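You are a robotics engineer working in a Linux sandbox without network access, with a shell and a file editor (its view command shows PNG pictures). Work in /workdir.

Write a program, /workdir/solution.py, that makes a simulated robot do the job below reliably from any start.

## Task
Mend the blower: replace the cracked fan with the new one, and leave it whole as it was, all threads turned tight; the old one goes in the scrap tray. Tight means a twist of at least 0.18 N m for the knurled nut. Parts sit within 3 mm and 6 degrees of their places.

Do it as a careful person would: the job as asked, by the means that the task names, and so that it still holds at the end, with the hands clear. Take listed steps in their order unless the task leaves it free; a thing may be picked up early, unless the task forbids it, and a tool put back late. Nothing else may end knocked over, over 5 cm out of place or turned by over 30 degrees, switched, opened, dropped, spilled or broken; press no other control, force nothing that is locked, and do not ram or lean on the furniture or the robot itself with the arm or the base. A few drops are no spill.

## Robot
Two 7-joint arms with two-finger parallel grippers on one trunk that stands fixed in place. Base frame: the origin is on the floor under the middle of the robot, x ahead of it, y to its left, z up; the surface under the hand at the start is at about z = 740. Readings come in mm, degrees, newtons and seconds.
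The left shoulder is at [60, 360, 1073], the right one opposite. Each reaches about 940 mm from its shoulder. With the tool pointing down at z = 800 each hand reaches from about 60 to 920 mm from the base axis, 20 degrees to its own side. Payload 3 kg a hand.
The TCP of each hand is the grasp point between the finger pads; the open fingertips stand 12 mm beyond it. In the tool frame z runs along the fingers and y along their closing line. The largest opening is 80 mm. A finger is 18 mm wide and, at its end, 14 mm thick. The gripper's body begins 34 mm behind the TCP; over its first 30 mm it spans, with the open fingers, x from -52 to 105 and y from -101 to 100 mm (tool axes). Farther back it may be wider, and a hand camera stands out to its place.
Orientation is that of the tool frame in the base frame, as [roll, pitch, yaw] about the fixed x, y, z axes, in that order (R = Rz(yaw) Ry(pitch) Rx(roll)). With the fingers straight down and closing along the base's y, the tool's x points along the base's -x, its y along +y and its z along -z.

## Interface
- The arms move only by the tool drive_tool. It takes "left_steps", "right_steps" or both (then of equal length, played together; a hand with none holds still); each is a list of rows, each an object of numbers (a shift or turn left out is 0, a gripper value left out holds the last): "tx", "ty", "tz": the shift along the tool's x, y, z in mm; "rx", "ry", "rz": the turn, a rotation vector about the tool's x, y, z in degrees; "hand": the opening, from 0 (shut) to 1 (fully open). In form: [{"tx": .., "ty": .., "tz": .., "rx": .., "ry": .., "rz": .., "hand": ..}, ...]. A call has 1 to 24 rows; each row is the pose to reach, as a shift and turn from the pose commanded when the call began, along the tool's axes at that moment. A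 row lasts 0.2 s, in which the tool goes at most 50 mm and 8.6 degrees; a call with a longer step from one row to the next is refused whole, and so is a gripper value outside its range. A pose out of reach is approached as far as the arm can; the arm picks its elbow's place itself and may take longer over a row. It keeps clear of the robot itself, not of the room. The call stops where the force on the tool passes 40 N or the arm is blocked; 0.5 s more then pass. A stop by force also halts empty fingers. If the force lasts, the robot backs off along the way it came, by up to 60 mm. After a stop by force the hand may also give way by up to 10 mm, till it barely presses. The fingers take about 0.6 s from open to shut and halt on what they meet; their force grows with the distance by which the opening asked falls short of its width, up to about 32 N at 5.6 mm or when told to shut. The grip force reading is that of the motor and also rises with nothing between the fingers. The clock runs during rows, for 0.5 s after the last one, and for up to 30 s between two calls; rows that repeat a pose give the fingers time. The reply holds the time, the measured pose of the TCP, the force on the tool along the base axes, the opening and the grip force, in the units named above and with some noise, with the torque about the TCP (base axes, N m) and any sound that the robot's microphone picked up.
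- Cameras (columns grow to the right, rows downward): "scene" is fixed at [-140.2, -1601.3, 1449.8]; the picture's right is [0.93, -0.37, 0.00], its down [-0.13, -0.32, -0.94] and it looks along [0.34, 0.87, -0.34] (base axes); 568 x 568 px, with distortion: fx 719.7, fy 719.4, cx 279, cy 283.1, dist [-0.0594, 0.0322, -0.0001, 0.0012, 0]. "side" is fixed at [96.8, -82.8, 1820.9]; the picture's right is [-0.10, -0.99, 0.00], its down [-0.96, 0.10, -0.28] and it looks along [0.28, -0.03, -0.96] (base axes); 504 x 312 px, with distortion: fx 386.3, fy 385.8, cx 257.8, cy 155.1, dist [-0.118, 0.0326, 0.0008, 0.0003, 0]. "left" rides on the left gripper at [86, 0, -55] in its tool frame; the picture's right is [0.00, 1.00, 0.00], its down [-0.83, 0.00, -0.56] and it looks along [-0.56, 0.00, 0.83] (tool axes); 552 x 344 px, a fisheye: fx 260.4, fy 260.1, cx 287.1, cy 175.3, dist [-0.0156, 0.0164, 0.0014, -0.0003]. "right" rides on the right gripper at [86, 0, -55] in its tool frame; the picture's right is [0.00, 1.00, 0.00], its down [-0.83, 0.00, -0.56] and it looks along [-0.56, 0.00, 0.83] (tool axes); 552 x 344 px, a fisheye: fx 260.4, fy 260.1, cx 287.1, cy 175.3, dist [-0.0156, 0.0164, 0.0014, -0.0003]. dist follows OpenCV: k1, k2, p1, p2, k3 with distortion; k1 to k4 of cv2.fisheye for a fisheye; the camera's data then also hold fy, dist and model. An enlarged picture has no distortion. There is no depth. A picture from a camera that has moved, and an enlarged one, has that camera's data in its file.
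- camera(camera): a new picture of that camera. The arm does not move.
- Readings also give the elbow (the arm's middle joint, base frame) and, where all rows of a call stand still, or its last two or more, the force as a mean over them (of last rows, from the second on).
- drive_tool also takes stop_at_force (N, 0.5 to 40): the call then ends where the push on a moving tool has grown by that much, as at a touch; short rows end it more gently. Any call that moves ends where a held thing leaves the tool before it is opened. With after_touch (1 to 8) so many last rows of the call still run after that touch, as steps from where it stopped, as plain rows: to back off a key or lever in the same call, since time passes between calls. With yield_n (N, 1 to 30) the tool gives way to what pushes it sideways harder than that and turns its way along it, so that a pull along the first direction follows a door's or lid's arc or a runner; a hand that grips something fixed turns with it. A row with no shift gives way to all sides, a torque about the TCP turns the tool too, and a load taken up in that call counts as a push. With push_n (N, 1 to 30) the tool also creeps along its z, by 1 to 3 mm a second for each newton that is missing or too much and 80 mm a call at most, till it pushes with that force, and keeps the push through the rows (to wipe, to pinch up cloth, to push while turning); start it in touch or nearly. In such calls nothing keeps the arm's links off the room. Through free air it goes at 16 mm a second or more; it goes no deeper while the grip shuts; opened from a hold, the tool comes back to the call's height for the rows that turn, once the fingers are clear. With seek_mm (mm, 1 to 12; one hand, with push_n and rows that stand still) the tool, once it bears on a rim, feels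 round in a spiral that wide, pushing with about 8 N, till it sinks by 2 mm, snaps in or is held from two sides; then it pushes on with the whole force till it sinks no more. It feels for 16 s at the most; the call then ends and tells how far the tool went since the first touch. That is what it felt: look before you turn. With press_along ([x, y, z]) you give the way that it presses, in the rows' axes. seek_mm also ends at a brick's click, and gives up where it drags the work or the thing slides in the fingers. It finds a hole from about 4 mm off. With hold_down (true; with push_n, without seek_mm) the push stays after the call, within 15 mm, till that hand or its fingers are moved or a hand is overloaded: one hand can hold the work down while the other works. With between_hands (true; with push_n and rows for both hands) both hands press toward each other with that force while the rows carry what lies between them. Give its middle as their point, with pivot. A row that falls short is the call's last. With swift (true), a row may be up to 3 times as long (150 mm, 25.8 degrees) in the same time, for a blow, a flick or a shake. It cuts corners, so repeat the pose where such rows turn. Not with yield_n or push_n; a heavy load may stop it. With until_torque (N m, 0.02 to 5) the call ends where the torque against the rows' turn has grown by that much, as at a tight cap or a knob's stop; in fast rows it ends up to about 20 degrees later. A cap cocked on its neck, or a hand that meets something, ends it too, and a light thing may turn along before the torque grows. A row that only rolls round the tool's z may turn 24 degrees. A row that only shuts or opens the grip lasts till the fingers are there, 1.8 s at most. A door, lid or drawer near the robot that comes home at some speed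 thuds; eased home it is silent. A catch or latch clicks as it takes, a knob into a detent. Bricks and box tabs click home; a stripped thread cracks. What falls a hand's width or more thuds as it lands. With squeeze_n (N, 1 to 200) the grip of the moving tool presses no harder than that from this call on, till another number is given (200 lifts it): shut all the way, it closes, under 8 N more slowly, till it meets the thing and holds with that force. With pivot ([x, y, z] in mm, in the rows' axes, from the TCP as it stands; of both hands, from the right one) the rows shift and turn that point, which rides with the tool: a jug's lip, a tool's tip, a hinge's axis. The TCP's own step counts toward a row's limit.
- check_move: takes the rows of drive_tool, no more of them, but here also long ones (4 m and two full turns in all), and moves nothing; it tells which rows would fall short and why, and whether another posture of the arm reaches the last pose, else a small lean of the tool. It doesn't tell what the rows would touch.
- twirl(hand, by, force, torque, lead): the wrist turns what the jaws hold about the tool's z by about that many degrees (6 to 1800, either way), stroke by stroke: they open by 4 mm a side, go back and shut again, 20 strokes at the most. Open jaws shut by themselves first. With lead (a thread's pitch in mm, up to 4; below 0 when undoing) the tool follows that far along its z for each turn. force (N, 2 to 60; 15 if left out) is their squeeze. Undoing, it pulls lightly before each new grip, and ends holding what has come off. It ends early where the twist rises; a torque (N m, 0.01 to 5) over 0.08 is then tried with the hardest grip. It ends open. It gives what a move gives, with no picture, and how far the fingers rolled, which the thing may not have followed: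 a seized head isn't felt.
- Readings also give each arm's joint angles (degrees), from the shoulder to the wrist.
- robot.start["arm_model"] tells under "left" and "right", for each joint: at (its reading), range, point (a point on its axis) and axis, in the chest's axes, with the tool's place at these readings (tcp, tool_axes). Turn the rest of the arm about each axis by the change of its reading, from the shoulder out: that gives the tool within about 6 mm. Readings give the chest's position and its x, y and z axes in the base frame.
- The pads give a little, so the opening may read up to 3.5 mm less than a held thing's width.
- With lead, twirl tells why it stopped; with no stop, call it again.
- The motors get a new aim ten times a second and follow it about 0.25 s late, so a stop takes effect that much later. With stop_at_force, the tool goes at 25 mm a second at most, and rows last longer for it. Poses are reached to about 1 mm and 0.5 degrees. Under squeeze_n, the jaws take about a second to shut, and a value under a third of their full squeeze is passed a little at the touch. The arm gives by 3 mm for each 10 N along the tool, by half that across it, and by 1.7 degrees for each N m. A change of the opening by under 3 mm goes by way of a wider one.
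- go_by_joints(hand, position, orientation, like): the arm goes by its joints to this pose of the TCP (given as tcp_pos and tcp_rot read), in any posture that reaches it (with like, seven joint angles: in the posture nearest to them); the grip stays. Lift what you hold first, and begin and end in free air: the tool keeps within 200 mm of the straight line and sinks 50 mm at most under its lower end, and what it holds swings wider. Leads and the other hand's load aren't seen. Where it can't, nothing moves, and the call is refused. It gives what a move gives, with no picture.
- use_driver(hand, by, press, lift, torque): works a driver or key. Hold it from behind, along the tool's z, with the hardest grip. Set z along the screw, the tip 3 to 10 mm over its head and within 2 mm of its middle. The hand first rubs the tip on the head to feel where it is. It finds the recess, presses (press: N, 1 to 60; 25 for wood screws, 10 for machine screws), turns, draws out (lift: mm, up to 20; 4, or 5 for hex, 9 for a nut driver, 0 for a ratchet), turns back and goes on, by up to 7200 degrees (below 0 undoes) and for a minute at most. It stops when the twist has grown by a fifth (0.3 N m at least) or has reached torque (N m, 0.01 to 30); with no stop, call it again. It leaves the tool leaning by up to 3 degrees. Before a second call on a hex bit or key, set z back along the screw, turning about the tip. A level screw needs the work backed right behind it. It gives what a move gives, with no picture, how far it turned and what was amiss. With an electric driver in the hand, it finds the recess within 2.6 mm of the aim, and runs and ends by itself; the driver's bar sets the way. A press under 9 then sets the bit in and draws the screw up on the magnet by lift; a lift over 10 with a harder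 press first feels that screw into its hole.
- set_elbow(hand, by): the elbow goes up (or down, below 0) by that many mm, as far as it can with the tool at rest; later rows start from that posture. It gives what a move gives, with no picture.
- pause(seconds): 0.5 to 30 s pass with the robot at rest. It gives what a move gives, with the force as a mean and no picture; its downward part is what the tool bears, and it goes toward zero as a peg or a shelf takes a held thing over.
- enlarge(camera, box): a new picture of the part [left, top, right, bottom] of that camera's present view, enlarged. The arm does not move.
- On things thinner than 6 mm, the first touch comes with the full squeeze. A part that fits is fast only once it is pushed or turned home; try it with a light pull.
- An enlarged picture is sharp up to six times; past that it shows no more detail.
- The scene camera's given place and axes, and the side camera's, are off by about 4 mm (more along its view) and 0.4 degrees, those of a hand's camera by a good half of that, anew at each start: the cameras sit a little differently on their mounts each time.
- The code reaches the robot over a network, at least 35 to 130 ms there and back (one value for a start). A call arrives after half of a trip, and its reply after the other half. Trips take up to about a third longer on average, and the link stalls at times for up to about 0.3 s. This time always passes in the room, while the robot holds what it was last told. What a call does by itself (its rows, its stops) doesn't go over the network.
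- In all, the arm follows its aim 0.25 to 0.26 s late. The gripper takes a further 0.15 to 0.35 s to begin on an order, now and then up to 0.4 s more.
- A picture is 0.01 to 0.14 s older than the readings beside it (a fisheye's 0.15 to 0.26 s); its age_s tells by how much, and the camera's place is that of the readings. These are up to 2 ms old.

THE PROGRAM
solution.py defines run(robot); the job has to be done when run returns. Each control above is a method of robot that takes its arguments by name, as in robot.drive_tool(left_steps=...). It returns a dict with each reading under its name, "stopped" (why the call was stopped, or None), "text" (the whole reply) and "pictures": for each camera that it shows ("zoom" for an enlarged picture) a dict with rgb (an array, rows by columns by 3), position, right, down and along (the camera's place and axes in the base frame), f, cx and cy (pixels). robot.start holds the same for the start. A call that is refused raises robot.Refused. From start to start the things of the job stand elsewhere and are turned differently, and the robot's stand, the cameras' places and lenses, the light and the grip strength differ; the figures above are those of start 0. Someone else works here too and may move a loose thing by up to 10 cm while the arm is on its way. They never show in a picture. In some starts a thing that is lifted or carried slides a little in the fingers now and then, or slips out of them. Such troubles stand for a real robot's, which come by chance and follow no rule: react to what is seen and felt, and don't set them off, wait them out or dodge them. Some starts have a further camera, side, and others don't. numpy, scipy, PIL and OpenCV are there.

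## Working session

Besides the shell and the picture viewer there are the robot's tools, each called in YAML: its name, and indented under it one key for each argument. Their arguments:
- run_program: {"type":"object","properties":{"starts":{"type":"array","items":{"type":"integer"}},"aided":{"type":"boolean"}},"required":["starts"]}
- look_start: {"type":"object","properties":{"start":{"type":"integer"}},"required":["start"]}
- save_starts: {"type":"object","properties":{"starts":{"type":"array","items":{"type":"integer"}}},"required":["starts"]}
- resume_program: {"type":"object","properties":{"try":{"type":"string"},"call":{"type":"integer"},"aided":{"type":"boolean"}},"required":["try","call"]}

Start 0 reads:
clock: 0.0
left_tcp_pos: [506.2, 169.6, 1078.9]
left_tcp_rot: [-180.0, 0.0, -180.0]
left_contact_force: [0.1, -0.3, 0.3]
left_ft_torque: [0.0, 0.0, 0.01]
left_gripper_width: 80.0
left_gripper_force: 0.0
left_joint angles: [17.3, -11.0, 5.5, 129.8, 1.2, 61.2, 22.2]
left_elbow: [77.5, 346.8, 1399.4]
right_tcp_pos: [533.5, -288.8, 1113.0]
right_tcp_rot: [180.0, 0.0, -180.0]
right_contact_force: [0.2, 0.4, 0.2]
right_ft_torque: [-0.03, 0.02, -0.01]
right_gripper_width: 80.0
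right_gripper_force: 0.1
right_joint angles: [4.0, -13.6, 4.2, 127.4, 1.1, 66.2, 7.7]
right_elbow: [62.6, -355.3, 1400.5]
chest position: [0.0, 0.1, 1073.0]
chest axes: [[1.0, 0.0, 0.0], [0.0, 1.0, 0.0], [0.0, 0.0, 1.0]]
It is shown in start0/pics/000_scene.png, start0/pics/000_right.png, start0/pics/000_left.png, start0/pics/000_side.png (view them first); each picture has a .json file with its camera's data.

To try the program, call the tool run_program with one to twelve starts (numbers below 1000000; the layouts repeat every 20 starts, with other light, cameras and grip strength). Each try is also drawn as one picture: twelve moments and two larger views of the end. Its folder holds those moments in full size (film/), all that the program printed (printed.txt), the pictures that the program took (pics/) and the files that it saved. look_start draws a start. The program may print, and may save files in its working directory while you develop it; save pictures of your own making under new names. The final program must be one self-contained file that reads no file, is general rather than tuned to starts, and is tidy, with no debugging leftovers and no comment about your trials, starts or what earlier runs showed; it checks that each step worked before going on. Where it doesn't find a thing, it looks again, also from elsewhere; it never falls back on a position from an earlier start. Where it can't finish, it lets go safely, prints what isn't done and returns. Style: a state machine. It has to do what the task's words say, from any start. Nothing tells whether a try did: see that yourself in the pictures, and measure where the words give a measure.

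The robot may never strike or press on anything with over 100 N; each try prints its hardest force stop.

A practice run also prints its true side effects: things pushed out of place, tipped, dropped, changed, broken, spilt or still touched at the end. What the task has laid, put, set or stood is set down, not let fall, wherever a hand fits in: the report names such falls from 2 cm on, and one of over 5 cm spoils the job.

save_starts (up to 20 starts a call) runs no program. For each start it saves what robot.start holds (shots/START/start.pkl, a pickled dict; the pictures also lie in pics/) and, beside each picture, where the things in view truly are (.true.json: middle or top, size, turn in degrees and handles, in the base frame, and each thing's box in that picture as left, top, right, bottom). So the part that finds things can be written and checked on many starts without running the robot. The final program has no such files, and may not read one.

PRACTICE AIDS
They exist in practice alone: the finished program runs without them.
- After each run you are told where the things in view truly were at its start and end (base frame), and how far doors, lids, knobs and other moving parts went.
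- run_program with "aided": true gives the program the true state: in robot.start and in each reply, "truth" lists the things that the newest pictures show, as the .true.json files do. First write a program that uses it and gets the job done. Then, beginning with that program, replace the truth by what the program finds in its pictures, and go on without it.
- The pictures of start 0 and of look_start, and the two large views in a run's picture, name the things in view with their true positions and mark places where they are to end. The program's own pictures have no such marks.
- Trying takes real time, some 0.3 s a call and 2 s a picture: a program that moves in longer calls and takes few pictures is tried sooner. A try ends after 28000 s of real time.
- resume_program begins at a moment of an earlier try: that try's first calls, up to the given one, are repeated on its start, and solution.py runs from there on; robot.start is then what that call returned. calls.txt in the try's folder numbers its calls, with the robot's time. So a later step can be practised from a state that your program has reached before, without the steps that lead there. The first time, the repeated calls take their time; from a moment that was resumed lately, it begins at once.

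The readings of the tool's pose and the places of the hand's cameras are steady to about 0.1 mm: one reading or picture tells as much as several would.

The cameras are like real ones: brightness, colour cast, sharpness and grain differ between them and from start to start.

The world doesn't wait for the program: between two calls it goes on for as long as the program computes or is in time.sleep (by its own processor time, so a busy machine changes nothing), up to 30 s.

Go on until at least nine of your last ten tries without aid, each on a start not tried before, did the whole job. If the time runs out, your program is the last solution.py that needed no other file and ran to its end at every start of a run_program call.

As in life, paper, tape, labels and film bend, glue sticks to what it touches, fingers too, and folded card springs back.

```bash
cd /workdir; ls -laR . | head -60; for f in start0/pics/*.json; do echo $f; cat $f; echo; done; nproc; free -g; python3 -c "import cv2, numpy, scipy, PIL; print(cv2.__version__, numpy.__version__, scipy.__version__, PIL.__version__)"
```

```text
.:
total 16
drwxr-xr-x  4 agent agent 4096 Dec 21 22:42 .
drwxr-xr-x 22 root  root  4096 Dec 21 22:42 ..
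drwxr-xr-x  2 agent agent 4096 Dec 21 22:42 pics
drwxr-xr-x  3 agent agent 4096 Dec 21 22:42 start0

./pics:
total 8
drwxr-xr-x 2 agent agent 4096 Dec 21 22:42 .
drwxr-xr-x 4 agent agent 4096 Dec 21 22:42 ..

./start0:
total 12
drwxr-xr-x 3 agent agent 4096 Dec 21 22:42 .
drwxr-xr-x 4 agent agent 4096 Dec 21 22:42 ..
drwxr-xr-x 2 agent agent 4096 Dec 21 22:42 pics

./start0/pics:
total 1220
drwxr-xr-x 2 agent agent   4096 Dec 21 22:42 .
drwxr-xr-x 3 agent agent   4096 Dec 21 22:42 ..
-rw-r--r-- 1 agent agent    272 Jan  1  1970 000_left.json
-rw-r--r-- 1 agent agent 268798 Jan  1  1970 000_left.png
-rw-r--r-- 1 agent agent    270 Jan  1  1970 000_right.json
-rw-r--r-- 1 agent agent 267423 Jan  1  1970 000_right.png
-rw-r--r-- 1 agent agent    277 Jan  1  1970 000_scene.json
-rw-r--r-- 1 agent agent 470751 Jan  1  1970 000_scene.png
-rw-r--r-- 1 agent agent    272 Jan  1  1970 000_side.json
-rw-r--r-- 1 agent agent 209917 Jan  1  1970 000_side.png
start0/pics/000_left.json
{"position": [421.0, 169.0, 1133.7], "right": [-0.0002, 1.0, -0.0003], "down": [0.8271, 0.0003, 0.5621], "along": [0.5621, -0.0001, -0.8271], "f": 260.4, "cx": 287.1, "cy": 175.3, "fy": 260.1, "dist": [-0.0156, 0.0164, 0.0014, -0.0003], "model": "fisheye", "age_s": 0.205}
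start0/pics/000_right.json
{"position": [447.6, -289.2, 1167.5], "right": [0.0002, 1.0, -0.0003], "down": [0.8271, -0.0, 0.5621], "along": [0.5621, -0.0003, -0.8271], "f": 260.4, "cx": 287.1, "cy": 175.3, "fy": 260.1, "dist": [-0.0156, 0.0164, 0.0014, -0.0003], "model": "fisheye", "age_s": 0.225}
start0/pics/000_scene.json
{"position": [-140.2, -1601.3, 1449.8], "right": [0.9303, -0.3668, 0.0], "down": [-0.1256, -0.3186, -0.9395], "along": [0.3446, 0.874, -0.3425], "f": 719.7, "cx": 279.0, "cy": 283.1, "fy": 719.4, "dist": [-0.0594, 0.0322, -0.0001, 0.0012, 0], "model": "radial", "age_s": 0.094}
start0/pics/000_side.json
{"position": [96.8, -82.8, 1820.9], "right": [-0.1031, -0.9947, 0.0], "down": [-0.9554, 0.099, -0.2783], "along": [0.2768, -0.0287, -0.9605], "f": 386.3, "cx": 257.8, "cy": 155.1, "fy": 385.8, "dist": [-0.118, 0.0326, 0.0008, 0.0003, 0], "model": "radial", "age_s": 0.088}
2
               total        used        free      shared  buff/cache   available
Mem:               3           0           3           0           0           3
Swap:              0           0           0
4.12.0 2.3.5 1.16.1 12.3.0
```

View /workdir/start0/pics/000_scene.png

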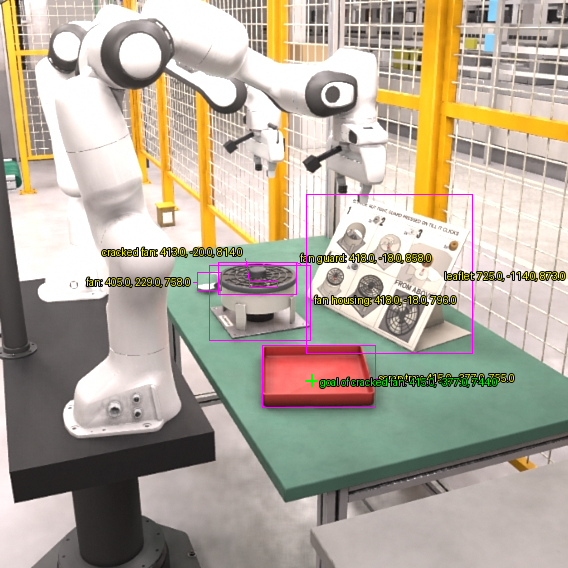

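View /workdir/start0/pics/000_right.png

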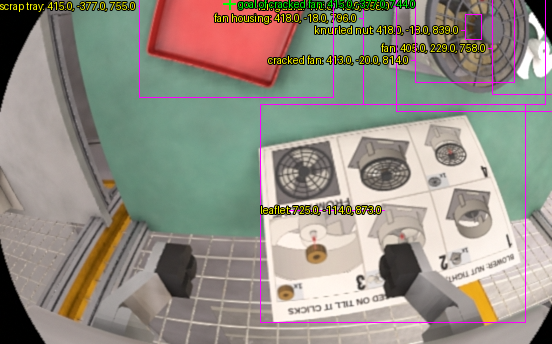

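View /workdir/start0/pics/000_left.png

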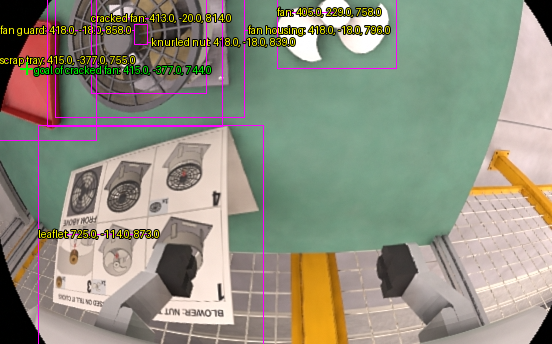

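View /workdir/start0/pics/000_side.png

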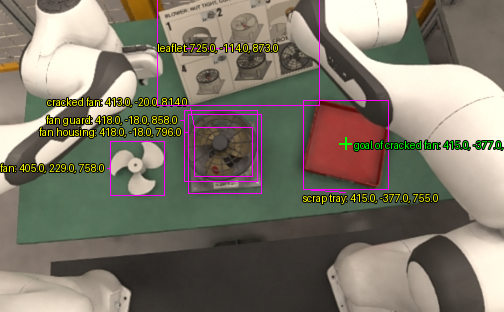

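save_starts:
  starts: [0,1,2,3,4,5,6,7,8,9,10,11,12,13,14,15,16,17,18,19]

```text
shots/0: start.pkl, pics/000_scene.true.json, pics/000_right.true.json, pics/000_left.true.json, pics/000_side.true.json
shots/1: start.pkl, pics/000_scene.true.json, pics/000_right.true.json, pics/000_left.true.json, pics/000_side.true.json
shots/2: start.pkl, pics/000_scene.true.json, pics/000_right.true.json, pics/000_left.true.json, pics/000_side.true.json
shots/3: start.pkl, pics/000_scene.true.json, pics/000_right.true.json, pics/000_left.true.json, pics/000_side.true.json
shots/4: start.pkl, pics/000_scene.true.json, pics/000_right.true.json, pics/000_left.true.json, pics/000_side.true.json
shots/5: start.pkl, pics/000_scene.true.json, pics/000_right.true.json, pics/000_left.true.json, pics/000_side.true.json
shots/6: start.pkl, pics/000_scene.true.json, pics/000_right.true.json, pics/000_left.true.json, pics/000_side.true.json
shots/7: start.pkl, pics/000_scene.true.json, pics/000_right.true.json, pics/000_left.true.json, pics/000_side.true.json
shots/8: start.pkl, pics/000_scene.true.json, pics/000_right.true.json, pics/000_left.true.json, pics/000_side.true.json
shots/9: start.pkl, pics/000_scene.true.json, pics/000_right.true.json, pics/000_left.true.json, pics/000_side.true.json
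shots/10: start.pkl, pics/000_scene.true.json, pics/000_right.true.json, pics/000_left.true.json, pics/000_side.true.json
shots/11: start.pkl, pics/000_scene.true.json, pics/000_right.true.json, pics/000_left.true.json, pics/000_side.true.json
shots/12: start.pkl, pics/000_scene.true.json, pics/000_right.true.json, pics/000_left.true.json, pics/000_side.true.json
shots/13: start.pkl, pics/000_scene.true.json, pics/000_right.true.json, pics/000_left.true.json, pics/000_side.true.json
shots/14: start.pkl, pics/000_scene.true.json, pics/000_right.true.json, pics/000_left.true.json, pics/000_side.true.json
shots/15: start.pkl, pics/000_scene.true.json, pics/000_right.true.json, pics/000_left.true.json, pics/000_side.true.json
shots/16: start.pkl, pics/000_scene.true.json, pics/000_right.true.json, pics/000_left.true.json, pics/000_side.true.json
shots/17: start.pkl, pics/000_scene.true.json, pics/000_right.true.json, pics/000_left.true.json, pics/000_side.true.json
shots/18: start.pkl, pics/000_scene.true.json, pics/000_right.true.json, pics/000_left.true.json, pics/000_side.true.json
shots/19: start.pkl, pics/000_scene.true.json, pics/000_right.true.json, pics/000_left.true.json, pics/000_side.true.json
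```

```bash
cd /workdir; ls shots/0 shots/0/pics; cat shots/0/pics/000_side.true.json; echo; python3 -c "
import pickle
d=pickle.load(open('shots/0/start.pkl','rb'))
for k,v in d.items():
    if k=='pictures':
        for c,p in v.items(): print(c,{a:(b.shape if a=='rgb' else b) for a,b in p.items()})
    else: print(k,v)
"
```

```text
shots/0:
pics
start.pkl

shots/0/pics:
000_left.json
000_left.png
000_left.true.json
000_right.json
000_right.png
000_right.true.json
000_scene.json
000_scene.png
000_scene.true.json
000_side.json
000_side.png
000_side.true.json
{"time_s": 0.0, "things": [{"name": "fan housing", "centre": [418.0, -18.0, 796.0], "size": [200.0, 200.0, 112.0], "yaw": -91.0, "tilt": 0, "foot_top_z": [740.0, 852.0], "box": [188, 114, 261, 193]}, {"name": "fan", "centre": [405.0, 229.0, 758.0], "size": [158.0, 154.0, 36.0], "yaw": -69.0, "tilt": 0, "foot_top_z": [740.0, 776.0], "handles": [[408.0, 233.0, 769.0]], "box": [110, 141, 164, 195]}, {"name": "knurled nut", "centre": [418.0, -18.0, 839.0], "size": [30.0, 29.0, 14.0], "yaw": -91.0, "tilt": 0, "foot_top_z": [832.0, 846.0]}, {"name": "fan guard", "centre": [418.0, -18.0, 858.0], "size": [194.0, 194.0, 29.0], "yaw": -91.0, "tilt": 0, "foot_top_z": [843.0, 872.0], "box": [184, 110, 257, 181]}, {"name": "cracked fan", "centre": [413.0, -20.0, 814.0], "size": [158.0, 154.0, 36.0], "yaw": -91.0, "tilt": 0, "foot_top_z": [796.0, 832.0], "handles": [[418.0, -18.0, 825.0]], "box": [194, 127, 252, 176]}, {"name": "scrap", "top": [415.0, -377.0, 744.0], "size": [214.0, 214.0], "yaw": -110.0}, {"name": "leaflet", "centre": [725.0, -114.0, 873.0], "size": [420.0, 193.0, 265.0], "yaw": -78.0, "tilt": 0, "foot_top_z": [740.0, 1005.0], "box": [157, -13, 319, 105]}, {"name": "scrap tray", "centre": [415.0, -377.0, 755.0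], "size": [220.0, 220.0, 30.0], "yaw": -110.0, "tilt": 0, "foot_top_z": [740.0, 770.0], "box": [303, 100, 388, 189]}]}
stopped None
text clock: 0.0
left_tcp_pos: [506.2, 169.6, 1078.9]
left_tcp_rot: [-180.0, 0.0, -180.0]
left_contact_force: [0.1, -0.3, 0.3]
left_ft_torque: [0.0, 0.0, 0.01]
left_gripper_width: 80.0
left_gripper_force: 0.0
left_joint angles: [17.3, -11.0, 5.5, 129.8, 1.2, 61.2, 22.2]
left_elbow: [77.5, 346.8, 1399.4]
right_tcp_pos: [533.5, -288.8, 1113.0]
right_tcp_rot: [180.0, 0.0, -180.0]
right_contact_force: [0.2, 0.4, 0.2]
right_ft_torque: [-0.03, 0.02, -0.01]
right_gripper_width: 80.0
right_gripper_force: 0.1
right_joint angles: [4.0, -13.6, 4.2, 127.4, 1.1, 66.2, 7.7]
right_elbow: [62.6, -355.3, 1400.5]
chest position: [0.0, 0.1, 1073.0]
chest axes: [[1.0, 0.0, 0.0], [0.0, 1.0, 0.0], [0.0, 0.0, 1.0]]
clock 0.0
left_tcp_pos [506.2, 169.6, 1078.9]
left_tcp_rot [-180.0, 0.0, -180.0]
left_contact_force [0.1, -0.3, 0.3]
left_ft_torque [0.0, 0.0, 0.01]
left_gripper_width 80.0
left_gripper_force 0.0
left_joint angles [17.3, -11.0, 5.5, 129.8, 1.2, 61.2, 22.2]
left_elbow [77.5, 346.8, 1399.4]
right_tcp_pos [533.5, -288.8, 1113.0]
right_tcp_rot [180.0, 0.0, -180.0]
right_contact_force [0.2, 0.4, 0.2]
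right_ft_torque [-0.03, 0.02, -0.01]
right_gripper_width 80.0
right_gripper_force 0.1
right_joint angles [4.0, -13.6, 4.2, 127.4, 1.1, 66.2, 7.7]
right_elbow [62.6, -355.3, 1400.5]
chest position [0.0, 0.1, 1073.0]
chest axes [[1.0, 0.0, 0.0], [0.0, 1.0, 0.0], [0.0, 0.0, 1.0]]
scene {'position': array([ -140.2, -1601.3,  1449.8]), 'right': array([ 0.9303, -0.3668,  0.    ]), 'down': array([-0.1256, -0.3186, -0.9395]), 'along': array([ 0.3446,  0.874 , -0.3425]), 'f': 719.7, 'cx': 279.0, 'cy': 283.1, 'fy': 719.4, 'dist': array([-0.0594,  0.0322, -0.0001,  0.0012,  0.    ]), 'model': 'radial', 'age_s': 0.094, 'rgb': (568, 568, 3)}
right {'position': array([ 447.6, -289.2, 1167.5]), 'right': array([ 2.e-04,  1.e+00, -3.e-04]), 'down': array([ 0.8271, -0.    ,  0.5621]), 'along': array([ 5.621e-01, -3.000e-04, -8.271e-01]), 'f': 260.4, 'cx': 287.1, 'cy': 175.3, 'fy': 260.1, 'dist': array([-0.0156,  0.0164,  0.0014, -0.0003]), 'model': 'fisheye', 'age_s': 0.225, 'rgb': (344, 552, 3)}
left {'position': array([ 421. ,  169. , 1133.7]), 'right': array([-2.e-04,  1.e+00, -3.e-04]), 'down': array([8.271e-01, 3.000e-04, 5.621e-01]), 'along': array([ 5.621e-01, -1.000e-04, -8.271e-01]), 'f': 260.4, 'cx': 287.1, 'cy': 175.3, 'fy': 260.1, 'dist': array([-0.0156,  0.0164,  0.0014, -0.0003]), 'model': 'fisheye', 'age_s': 0.205, 'rgb': (344, 552, 3)}
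side {'position': array([  96.8,  -82.8, 1820.9]), 'right': array([-0.1031, -0.9947,  0.    ]), 'down': array([-0.9554,  0.099 , -0.2783]), 'along': array([ 0.2768, -0.0287, -0.9605]), 'f': 386.3, 'cx': 257.8, 'cy': 155.1, 'fy': 385.8, 'dist': array([-0.118 ,  0.0326,  0.0008,  0.0003,  0.    ]), 'model': 'radial', 'age_s': 0.088, 'rgb': (312, 504, 3)}
arm_model {'left': {'at': [17.3, -11.01, 5.54, 129.79, 1.21, 61.18, 22.16], 'range': [[-164.0, 164.0], [-99.0, 99.0], [-164.0, 164.0], [6.0, 174.0], [-164.0, 164.0], [-33.0, 179.0], [-209.0, 119.0]], 'point': [[60.0, 360.0, 0.0], [60.0, 360.0, 0.0], [2.4, 378.0, 310.2], [76.9, 346.4, 325.9], [424.7, 202.8, 213.0], [424.7, 202.8, 213.0], [506.2, 169.6, 106.0]], 'axis': [[0.0, 0.0, -1.0], [0.2974, 0.9547, 0.0], [0.1824, -0.0568, -0.9816], [0.3866, 0.9221, 0.0185], [-0.8114, 0.3305, 0.4821], [0.3772, 0.9261, -0.0001], [0.0, 0.0001, 1.0]], 'slides': [False, False, False, False, False, False, False], 'tcp': [506.2, 169.6, 6.0], 'tool_axes': [[-1.0, -0.0001, 0.0], [-0.0001, 1.0, -0.0001], [0.0, -0.0001, -1.0]]}, 'right': {'at': [4.04, -13.58, 4.19, 127.37, 1.08, 66.17, 7.69], 'range': [[-164.0, 164.0], [-99.0, 99.0], [-164.0, 164.0], [6.0, 174.0], [-164.0, 164.0], [-33.0, 179.0], [-209.0, 119.0]], 'point': [[60.0, -360.0, 0.0], [60.0, -360.0, 0.0], [-14.0, -365.2, 307.2], [65.4, -353.6, 326.5], [446.3, -300.6, 246.8], [446.3, -300.6, 246.8], [533.5, -288.8, 139.8]], 'axis': [[0.0, 0.0, 1.0], [-0.0705, 0.9975, 0.0], [-0.2342, -0.0165, 0.9721], [-0.1412, 0.9898, -0.0172], [0.9066, 0.1223, -0.404], [-0.1337, 0.991, 0.0], [0.0001, 0.0, -1.0]], 'slides': [False, False, False, False, False, False, False], 'tcp': [533.5, -288.8, 39.8], 'tool_axes': [[-1.0, 0.0001, -0.0001], [0.0001, 1.0, 0.0], [0.0001, 0.0, -1.0]]}}
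```

```bash
cd /workdir; python3 -c "
import json,glob,pickle
for s in range(20):
    T={}
    for f in glob.glob(f'shots/{s}/pics/*.true.json'):
        for t in json.load(open(f))['things']: T[t['name']]=t
    d=pickle.load(open(f'shots/{s}/start.pkl','rb'))
    print('==',s,list(d['pictures']),d['left_tcp_pos'],d['left_tcp_rot'],d['right_tcp_pos'],d['right_tcp_rot'],d['chest position'])
    for n in sorted(T):
        t=T[n]
        print('  ',n,t.get('centre',t.get('top')),t['size'],t['yaw'],t.get('foot_top_z'),t.get('handles',''))
"
python3 -c "
from PIL import Image
import pickle
for cam,sz in (('side',(504,312)),('scene',(400,400))):
  W=Image.new('RGB',(sz[0]*4,sz[1]*5))
  for s in range(20):
    d=pickle.load(open(f'/workdir/shots/{s}/start.pkl','rb'))
    if cam in d['pictures']:
        W.paste(Image.fromarray(d['pictures'][cam]['rgb']).resize(sz),((s%4)*sz[0],(s//4)*sz[1]))
  W.save(f'/workdir/pics/all_{cam}.png')
"
```

```text
== 0 ['scene', 'right', 'left', 'side'] [506.2, 169.6, 1078.9] [-180.0, 0.0, -180.0] [533.5, -288.8, 1113.0] [180.0, 0.0, -180.0] [0.0, 0.1, 1073.0]
   cracked fan [413.0, -20.0, 814.0] [158.0, 154.0, 36.0] -91.0 [796.0, 832.0] [[418.0, -18.0, 825.0]]
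   fan [405.0, 229.0, 758.0] [158.0, 154.0, 36.0] -69.0 [740.0, 776.0] [[408.0, 233.0, 769.0]]
   fan guard [418.0, -18.0, 858.0] [194.0, 194.0, 29.0] -91.0 [843.0, 872.0] 
   fan housing [418.0, -18.0, 796.0] [200.0, 200.0, 112.0] -91.0 [740.0, 852.0] 
   knurled nut [418.0, -18.0, 839.0] [30.0, 29.0, 14.0] -91.0 [832.0, 846.0] 
   leaflet [725.0, -114.0, 873.0] [420.0, 193.0, 265.0] -78.0 [740.0, 1005.0] 
   scrap [415.0, -377.0, 744.0] [214.0, 214.0] -110.0 None 
   scrap tray [415.0, -377.0, 755.0] [220.0, 220.0, 30.0] -110.0 [740.0, 770.0] 
== 1 ['scene', 'right', 'left', 'side'] [577.9, 281.4, 1112.2] [180.0, 0.0, 180.0] [573.5, -179.3, 1077.8] [-180.0, 0.0, 180.0] [-0.0, 0.0, 1073.0]
   cracked fan [442.0, 54.0, 814.0] [158.0, 154.0, 36.0] -61.0 [796.0, 832.0] [[445.0, 58.0, 825.0]]
   fan [509.0, 408.0, 758.0] [158.0, 154.0, 36.0] 29.0 [740.0, 776.0] [[505.0, 411.0, 769.0]]
   fan guard [445.0, 58.0, 858.0] [194.0, 194.0, 29.0] -61.0 [843.0, 872.0] 
   fan housing [445.0, 58.0, 796.0] [200.0, 200.0, 112.0] -61.0 [740.0, 852.0] 
   knurled nut [445.0, 58.0, 839.0] [30.0, 29.0, 14.0] -61.0 [832.0, 846.0] 
   leaflet [797.0, -60.0, 873.0] [420.0, 193.0, 265.0] -96.0 [740.0, 1005.0] 
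   scrap [466.0, -334.0, 744.0] [214.0, 214.0] -119.0 None 
   scrap tray [466.0, -334.0, 755.0] [220.0, 220.0, 30.0] -119.0 [740.0, 770.0] 
== 2 ['scene', 'right', 'left', 'side'] [553.3, 268.8, 1070.4] [-180.0, 0.0, 180.0] [525.7, -243.2, 1082.8] [180.0, 0.0, 180.0] [-0.1, 0.1, 1072.9]
   cracked fan [432.0, 11.0, 814.0] [158.0, 154.0, 36.0] -44.0 [796.0, 832.0] [[433.0, 16.0, 825.0]]
   fan [531.0, 382.0, 758.0] [158.0, 154.0, 36.0] 10.0 [740.0, 776.0] [[527.0, 386.0, 769.0]]
   fan guard [433.0, 16.0, 858.0] [194.0, 194.0, 29.0] -44.0 [843.0, 872.0] 
   fan housing [433.0, 16.0, 796.0] [200.0, 200.0, 112.0] -44.0 [740.0, 852.0] 
   knurled nut [433.0, 16.0, 839.0] [30.0, 29.0, 14.0] -44.0 [832.0, 846.0] 
   leaflet [733.0, 23.0, 873.0] [420.0, 193.0, 265.0] -83.0 [740.0, 1005.0] 
   scrap [456.0, -294.0, 744.0] [214.0, 214.0] -90.0 None 
   scrap tray [456.0, -294.0, 755.0] [220.0, 220.0, 30.0] -90.0 [740.0, 770.0] 
== 3 ['scene', 'right', 'left', 'side'] [499.6, 144.4, 1084.3] [-180.0, 0.0, 180.0] [588.4, -332.4, 1116.9] [180.0, 0.0, -180.0] [-0.0, -0.2, 1073.0]
   cracked fan [632.0, -48.0, 814.0] [158.0, 154.0, 36.0] -66.0 [796.0, 832.0] [[635.0, -44.0, 825.0]]
   fan [691.0, 288.0, 758.0] [158.0, 154.0, 36.0] 170.0 [740.0, 776.0] [[693.0, 283.0, 769.0]]
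   fan guard [635.0, -44.0, 858.0] [194.0, 194.0, 29.0] -66.0 [843.0, 872.0] 
   fan housing [635.0, -44.0, 796.0] [200.0, 200.0, 112.0] -66.0 [740.0, 852.0] 
   knurled nut [635.0, -44.0, 839.0] [30.0, 29.0, 14.0] -66.0 [832.0, 846.0] 
   scrap [503.0, -382.0, 744.0] [214.0, 214.0] -93.0 None 
   scrap tray [503.0, -382.0, 755.0] [220.0, 220.0, 30.0] -93.0 [740.0, 770.0] 
== 4 ['scene', 'right', 'left', 'side'] [417.8, 345.9, 1108.9] [-180.0, 0.0, 180.0] [552.6, -93.7, 1093.5] [-180.0, 0.0, 180.0] [-0.1, 0.1, 1073.0]
   cracked fan [516.0, 109.0, 814.0] [158.0, 154.0, 36.0] -67.0 [796.0, 832.0] [[520.0, 113.0, 825.0]]
   fan [438.0, 379.0, 758.0] [158.0, 154.0, 36.0] -21.0 [740.0, 776.0] [[438.0, 384.0, 769.0]]
   fan guard [520.0, 113.0, 858.0] [194.0, 194.0, 29.0] -67.0 [843.0, 872.0] 
   fan housing [520.0, 113.0, 796.0] [200.0, 200.0, 112.0] -67.0 [740.0, 852.0] 
   knurled nut [520.0, 113.0, 839.0] [30.0, 29.0, 14.0] -67.0 [832.0, 846.0] 
   leaflet [790.0, -59.0, 873.0] [420.0, 193.0, 265.0] -89.0 [740.0, 1005.0] 
   scrap [443.0, -267.0, 744.0] [214.0, 214.0] -105.0 None 
   scrap tray [443.0, -267.0, 755.0] [220.0, 220.0, 30.0] -105.0 [740.0, 770.0] 
== 5 ['scene', 'right', 'left', 'side'] [656.4, 201.6, 1079.4] [-180.0, 0.0, 180.0] [529.8, -372.3, 1055.1] [-180.0, 0.0, -180.0] [0.1, -0.0, 1072.9]
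   cracked fan [439.0, -79.0, 814.0] [158.0, 154.0, 36.0] -141.0 [796.0, 832.0] [[443.0, -81.0, 825.0]]
   fan [606.0, 186.0, 758.0] [158.0, 154.0, 36.0] -96.0 [740.0, 776.0] [[611.0, 188.0, 769.0]]
   fan guard [443.0, -81.0, 858.0] [194.0, 194.0, 29.0] -141.0 [843.0, 872.0] 
   fan housing [443.0, -81.0, 796.0] [200.0, 200.0, 112.0] -141.0 [740.0, 852.0] 
   knurled nut [443.0, -81.0, 839.0] [30.0, 29.0, 14.0] -141.0 [832.0, 846.0] 
   leaflet [769.0, -158.0, 873.0] [420.0, 193.0, 265.0] -91.0 [740.0, 1005.0] 
   scrap [478.0, -397.0, 744.0] [214.0, 214.0] -123.0 None 
   scrap tray [478.0, -397.0, 755.0] [220.0, 220.0, 30.0] -123.0 [740.0, 770.0] 
== 6 ['scene', 'right', 'left', 'side'] [481.8, 57.1, 1044.9] [-180.0, 0.0, -180.0] [560.8, -372.0, 1098.0] [-180.0, 0.0, 180.0] [0.2, -0.1, 1073.1]
   cracked fan [436.0, -135.0, 814.0] [158.0, 154.0, 36.0] -93.0 [796.0, 832.0] [[441.0, -133.0, 825.0]]
   fan [453.0, 202.0, 758.0] [158.0, 154.0, 36.0] -10.0 [740.0, 776.0] [[451.0, 207.0, 769.0]]
   fan guard [441.0, -133.0, 858.0] [194.0, 194.0, 29.0] -93.0 [843.0, 872.0] 
   fan housing [441.0, -133.0, 796.0] [200.0, 200.0, 112.0] -93.0 [740.0, 852.0] 
   knurled nut [441.0, -133.0, 839.0] [30.0, 29.0, 14.0] -93.0 [832.0, 846.0] 
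   leaflet [776.0, -195.0, 873.0] [420.0, 193.0, 265.0] -100.0 [740.0, 1005.0] 
   scrap [437.0, -418.0, 744.0] [214.0, 214.0] -75.0 None 
   scrap tray [437.0, -418.0, 755.0] [220.0, 220.0, 30.0] -75.0 [740.0, 770.0] 
== 7 ['scene', 'right', 'left', 'side'] [620.2, 15.8, 1071.4] [-180.0, 0.0, 180.0] [499.4, -406.5, 1074.7] [180.0, 0.0, 180.0] [-0.0, -0.0, 1072.9]
   cracked fan [515.0, -194.0, 814.0] [158.0, 154.0, 36.0] -73.0 [796.0, 832.0] [[519.0, -190.0, 825.0]]
   fan [491.0, 80.0, 758.0] [158.0, 154.0, 36.0] 165.0 [740.0, 776.0] [[492.0, 75.0, 769.0]]
   fan guard [519.0, -190.0, 858.0] [194.0, 194.0, 29.0] -73.0 [843.0, 872.0] 
   fan housing [519.0, -190.0, 796.0] [200.0, 200.0, 112.0] -73.0 [740.0, 852.0] 
   knurled nut [519.0, -190.0, 839.0] [30.0, 29.0, 14.0] -73.0 [832.0, 846.0] 
   leaflet [827.0, -235.0, 873.0] [420.0, 193.0, 265.0] -81.0 [740.0, 1005.0] 
   scrap [534.0, -455.0, 744.0] [214.0, 214.0] -93.0 None 
   scrap tray [534.0, -455.0, 755.0] [220.0, 220.0, 30.0] -93.0 [740.0, 770.0] 
== 8 ['scene', 'right', 'left', 'side'] [623.5, 296.1, 1104.2] [-180.0, 0.0, -180.0] [597.3, -253.4, 1036.6] [-180.0, 0.0, 180.0] [-0.3, 0.0, 1072.9]
   cracked fan [539.0, 29.0, 814.0] [158.0, 154.0, 36.0] -93.0 [796.0, 832.0] [[544.0, 31.0, 825.0]]
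   fan [685.0, 448.0, 758.0] [158.0, 154.0, 36.0] -124.0 [740.0, 776.0] [[690.0, 447.0, 769.0]]
   fan guard [544.0, 31.0, 858.0] [194.0, 194.0, 29.0] -93.0 [843.0, 872.0] 
   fan housing [544.0, 31.0, 796.0] [200.0, 200.0, 112.0] -93.0 [740.0, 852.0] 
   knurled nut [544.0, 31.0, 839.0] [30.0, 29.0, 14.0] -93.0 [832.0, 846.0] 
   scrap [621.0, -260.0, 744.0] [214.0, 214.0] -82.0 None 
   scrap tray [621.0, -260.0, 755.0] [220.0, 220.0, 30.0] -82.0 [740.0, 770.0] 
== 9 ['scene', 'right', 'left', 'side'] [495.9, 195.2, 1053.1] [-180.0, 0.0, 179.9] [528.0, -304.1, 1124.7] [-180.0, 0.0, 180.0] [0.1, 0.1, 1072.9]
   cracked fan [406.0, -47.0, 814.0] [158.0, 154.0, 36.0] -107.0 [796.0, 832.0] [[411.0, -46.0, 825.0]]
   fan [461.0, 323.0, 758.0] [158.0, 154.0, 36.0] -152.0 [740.0, 776.0] [[466.0, 320.0, 769.0]]
   fan guard [411.0, -46.0, 858.0] [194.0, 194.0, 29.0] -107.0 [843.0, 872.0] 
   fan housing [411.0, -46.0, 796.0] [200.0, 200.0, 112.0] -107.0 [740.0, 852.0] 
   knurled nut [411.0, -46.0, 839.0] [30.0, 29.0, 14.0] -107.0 [832.0, 846.0] 
   leaflet [715.0, -1.0, 873.0] [420.0, 193.0, 265.0] -99.0 [740.0, 1005.0] 
   scrap [398.0, -344.0, 744.0] [214.0, 214.0] -66.0 None 
   scrap tray [398.0, -344.0, 755.0] [220.0, 220.0, 30.0] -66.0 [740.0, 770.0] 
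== 10 ['scene', 'right', 'left', 'side'] [679.4, 124.4, 1020.3] [180.0, 0.0, -180.0] [441.4, -341.8, 1045.5] [-180.0, 0.0, 180.0] [-0.0, 0.1, 1072.9]
   cracked fan [408.0, -126.0, 814.0] [158.0, 154.0, 36.0] -87.0 [796.0, 832.0] [[412.0, -124.0, 825.0]]
   fan [521.0, 149.0, 758.0] [158.0, 154.0, 36.0] 88.0 [740.0, 776.0] [[516.0, 147.0, 769.0]]
   fan guard [412.0, -124.0, 858.0] [194.0, 194.0, 29.0] -87.0 [843.0, 872.0] 
   fan housing [412.0, -124.0, 796.0] [200.0, 200.0, 112.0] -87.0 [740.0, 852.0] 
   knurled nut [412.0, -124.0, 839.0] [30.0, 29.0, 14.0] -87.0 [832.0, 846.0] 
   leaflet [724.0, -255.0, 873.0] [420.0, 193.0, 265.0] -103.0 [740.0, 1005.0] 
   scrap [410.0, -491.0, 744.0] [214.0, 214.0] -114.0 None 
   scrap tray [410.0, -491.0, 755.0] [220.0, 220.0, 30.0] -114.0 [740.0, 770.0] 
== 11 ['scene', 'right', 'left', 'side'] [620.1, 240.3, 1077.7] [-180.0, 0.0, 180.0] [512.1, -212.3, 1121.3] [180.0, 0.0, 180.0] [-0.1, -0.0, 1073.0]
   cracked fan [436.0, -40.0, 814.0] [158.0, 154.0, 36.0] -93.0 [796.0, 832.0] [[441.0, -37.0, 825.0]]
   fan [417.0, 242.0, 758.0] [158.0, 154.0, 36.0] 14.0 [740.0, 776.0] [[414.0, 246.0, 769.0]]
   fan guard [441.0, -37.0, 858.0] [194.0, 194.0, 29.0] -93.0 [843.0, 872.0] 
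   fan housing [441.0, -37.0, 796.0] [200.0, 200.0, 112.0] -93.0 [740.0, 852.0] 
   knurled nut [441.0, -37.0, 839.0] [30.0, 29.0, 14.0] -93.0 [832.0, 846.0] 
   leaflet [731.0, -66.0, 873.0] [420.0, 193.0, 265.0] -99.0 [740.0, 1005.0] 
   scrap [408.0, -332.0, 744.0] [214.0, 214.0] -94.0 None 
   scrap tray [408.0, -332.0, 755.0] [220.0, 220.0, 30.0] -94.0 [740.0, 770.0] 
== 12 ['scene', 'right', 'left', 'side'] [666.0, 191.8, 1076.1] [180.0, 0.0, 180.0] [557.2, -230.4, 1102.3] [-180.0, 0.0, 180.0] [-0.0, 0.2, 1073.0]
   cracked fan [443.0, -42.0, 814.0] [158.0, 154.0, 36.0] -90.0 [796.0, 832.0] [[448.0, -40.0, 825.0]]
   fan [602.0, 271.0, 758.0] [158.0, 154.0, 36.0] -109.0 [740.0, 776.0] [[607.0, 271.0, 769.0]]
   fan guard [448.0, -40.0, 858.0] [194.0, 194.0, 29.0] -90.0 [843.0, 872.0] 
   fan housing [448.0, -40.0, 796.0] [200.0, 200.0, 112.0] -90.0 [740.0, 852.0] 
   knurled nut [448.0, -40.0, 839.0] [30.0, 29.0, 14.0] -90.0 [832.0, 846.0] 
   leaflet [706.0, -97.0, 873.0] [420.0, 193.0, 265.0] -95.0 [740.0, 1005.0] 
   scrap [412.0, -332.0, 744.0] [214.0, 214.0] -92.0 None 
   scrap tray [412.0, -332.0, 755.0] [220.0, 220.0, 30.0] -92.0 [740.0, 770.0] 
== 13 ['scene', 'right', 'left', 'side'] [599.8, 186.2, 1110.4] [180.0, 0.0, 180.0] [608.0, -321.0, 1040.1] [180.0, 0.0, 180.0] [0.1, 0.1, 1073.1]
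   cracked fan [543.0, -19.0, 814.0] [158.0, 154.0, 36.0] -77.0 [796.0, 832.0] [[547.0, -16.0, 825.0]]
   fan [504.0, 293.0, 758.0] [158.0, 154.0, 36.0] -116.0 [740.0, 776.0] [[509.0, 293.0, 769.0]]
   fan guard [547.0, -16.0, 858.0] [194.0, 194.0, 29.0] -77.0 [843.0, 872.0] 
   fan housing [547.0, -16.0, 796.0] [200.0, 200.0, 112.0] -77.0 [740.0, 852.0] 
   knurled nut [547.0, -16.0, 839.0] [30.0, 29.0, 14.0] -77.0 [832.0, 846.0] 
   leaflet [831.0, -10.0, 873.0] [420.0, 193.0, 265.0] -96.0 [740.0, 1005.0] 
   scrap [490.0, -367.0, 744.0] [214.0, 214.0] -68.0 None 
   scrap tray [490.0, -367.0, 755.0] [220.0, 220.0, 30.0] -68.0 [740.0, 770.0] 
== 14 ['scene', 'right', 'left', 'side'] [505.3, 329.2, 1023.2] [180.0, 0.0, 180.0] [624.8, -148.7, 1028.4] [180.0, 0.0, 180.0] [-0.1, -0.1, 1073.3]
   cracked fan [492.0, 69.0, 814.0] [158.0, 154.0, 36.0] -48.0 [796.0, 832.0] [[494.0, 74.0, 825.0]]
   fan [589.0, 406.0, 758.0] [158.0, 154.0, 36.0] -71.0 [740.0, 776.0] [[593.0, 410.0, 769.0]]
   fan guard [494.0, 74.0, 858.0] [194.0, 194.0, 29.0] -48.0 [843.0, 872.0] 
   fan housing [494.0, 74.0, 796.0] [200.0, 200.0, 112.0] -48.0 [740.0, 852.0] 
   knurled nut [494.0, 74.0, 839.0] [30.0, 29.0, 14.0] -48.0 [832.0, 846.0] 
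   leaflet [865.0, 172.0, 873.0] [420.0, 193.0, 265.0] -88.0 [740.0, 1005.0] 
   scrap [651.0, -246.0, 744.0] [214.0, 214.0] -88.0 None 
   scrap tray [651.0, -246.0, 755.0] [220.0, 220.0, 30.0] -88.0 [740.0, 770.0] 
== 15 ['scene', 'right', 'left', 'side'] [646.1, 31.2, 1083.7] [-180.0, 0.0, 180.0] [543.9, -410.6, 1062.4] [-180.0, 0.0, 180.0] [-0.1, -0.1, 1072.9]
   cracked fan [453.0, -130.0, 814.0] [158.0, 154.0, 36.0] -122.0 [796.0, 832.0] [[458.0, -130.0, 825.0]]
   fan [649.0, 138.0, 758.0] [158.0, 154.0, 36.0] -147.0 [740.0, 776.0] [[654.0, 135.0, 769.0]]
   fan guard [458.0, -130.0, 858.0] [194.0, 194.0, 29.0] -122.0 [843.0, 872.0] 
   fan housing [458.0, -130.0, 796.0] [200.0, 200.0, 112.0] -122.0 [740.0, 852.0] 
   knurled nut [458.0, -130.0, 839.0] [30.0, 29.0, 14.0] -122.0 [832.0, 846.0] 
   leaflet [793.0, -241.0, 873.0] [420.0, 193.0, 265.0] -101.0 [740.0, 1005.0] 
   scrap [498.0, -477.0, 744.0] [214.0, 214.0] -105.0 None 
   scrap tray [498.0, -477.0, 755.0] [220.0, 220.0, 30.0] -105.0 [740.0, 770.0] 
== 16 ['scene', 'right', 'left', 'side'] [613.2, 333.5, 1085.0] [-180.0, 0.0, 180.0] [658.0, -231.1, 1101.2] [180.0, 0.0, 180.0] [0.1, 0.0, 1073.0]
   cracked fan [435.0, 54.0, 814.0] [158.0, 154.0, 36.0] -115.0 [796.0, 832.0] [[440.0, 54.0, 825.0]]
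   fan [630.0, 321.0, 758.0] [158.0, 154.0, 36.0] -72.0 [740.0, 776.0] [[633.0, 325.0, 769.0]]
   fan guard [440.0, 54.0, 858.0] [194.0, 194.0, 29.0] -115.0 [843.0, 872.0] 
   fan housing [440.0, 54.0, 796.0] [200.0, 200.0, 112.0] -115.0 [740.0, 852.0] 
   knurled nut [440.0, 54.0, 839.0] [30.0, 29.0, 14.0] -115.0 [832.0, 846.0] 
   leaflet [760.0, -21.0, 873.0] [420.0, 193.0, 265.0] -85.0 [740.0, 1005.0] 
   scrap [462.0, -263.0, 744.0] [214.0, 214.0] -115.0 None 
   scrap tray [462.0, -263.0, 755.0] [220.0, 220.0, 30.0] -115.0 [740.0, 770.0] 
== 17 ['scene', 'right', 'left', 'side'] [626.0, 269.8, 1035.1] [180.0, 0.0, 180.0] [474.7, -201.3, 1028.9] [-180.0, 0.0, -180.0] [0.0, 0.2, 1072.9]
   cracked fan [457.0, -26.0, 814.0] [158.0, 154.0, 36.0] -83.0 [796.0, 832.0] [[462.0, -23.0, 825.0]]
   fan [677.0, 200.0, 758.0] [158.0, 154.0, 36.0] -5.0 [740.0, 776.0] [[675.0, 205.0, 769.0]]
   fan guard [462.0, -23.0, 858.0] [194.0, 194.0, 29.0] -83.0 [843.0, 872.0] 
   fan housing [462.0, -23.0, 796.0] [200.0, 200.0, 112.0] -83.0 [740.0, 852.0] 
   knurled nut [462.0, -23.0, 839.0] [30.0, 29.0, 14.0] -83.0 [832.0, 846.0] 
   leaflet [757.0, -237.0, 873.0] [420.0, 193.0, 265.0] -98.0 [740.0, 1005.0] 
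   scrap [486.0, -279.0, 744.0] [214.0, 214.0] -93.0 None 
   scrap tray [486.0, -279.0, 755.0] [220.0, 220.0, 30.0] -93.0 [740.0, 770.0] 
== 18 ['scene', 'right', 'left', 'side'] [615.8, 206.6, 1077.9] [180.0, 0.0, 180.0] [491.7, -261.5, 1080.8] [180.0, 0.0, -180.0] [0.0, 0.1, 1073.2]
   cracked fan [506.0, -62.0, 814.0] [158.0, 154.0, 36.0] -86.0 [796.0, 832.0] [[510.0, -59.0, 825.0]]
   fan [528.0, 232.0, 758.0] [158.0, 154.0, 36.0] 37.0 [740.0, 776.0] [[523.0, 234.0, 769.0]]
   fan guard [510.0, -59.0, 858.0] [194.0, 194.0, 29.0] -86.0 [843.0, 872.0] 
   fan housing [510.0, -59.0, 796.0] [200.0, 200.0, 112.0] -86.0 [740.0, 852.0] 
   knurled nut [510.0, -59.0, 839.0] [30.0, 29.0, 14.0] -86.0 [832.0, 846.0] 
   leaflet [779.0, -3.0, 873.0] [420.0, 193.0, 265.0] -94.0 [740.0, 1005.0] 
   scrap [433.0, -346.0, 744.0] [214.0, 214.0] -79.0 None 
   scrap tray [433.0, -346.0, 755.0] [220.0, 220.0, 30.0] -79.0 [740.0, 770.0] 
== 19 ['scene', 'right', 'left', 'side'] [453.5, 301.1, 1102.3] [-180.0, 0.0, -180.0] [626.5, -189.3, 1072.6] [-180.0, 0.0, 180.0] [0.1, 0.0, 1072.9]
   cracked fan [411.0, 60.0, 814.0] [158.0, 154.0, 36.0] -51.0 [796.0, 832.0] [[413.0, 65.0, 825.0]]
   fan [525.0, 387.0, 758.0] [158.0, 154.0, 36.0] 39.0 [740.0, 776.0] [[520.0, 389.0, 769.0]]
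   fan guard [413.0, 65.0, 858.0] [194.0, 194.0, 29.0] -51.0 [843.0, 872.0] 
   fan housing [413.0, 65.0, 796.0] [200.0, 200.0, 112.0] -51.0 [740.0, 852.0] 
   knurled nut [413.0, 65.0, 839.0] [30.0, 29.0, 14.0] -51.0 [832.0, 846.0] 
   leaflet [738.0, -109.0, 873.0] [420.0, 193.0, 265.0] -86.0 [740.0, 1005.0] 
   scrap [489.0, -292.0, 744.0] [214.0, 214.0] -97.0 None 
   scrap tray [489.0, -292.0, 755.0] [220.0, 220.0, 30.0] -97.0 [740.0, 770.0] 
```

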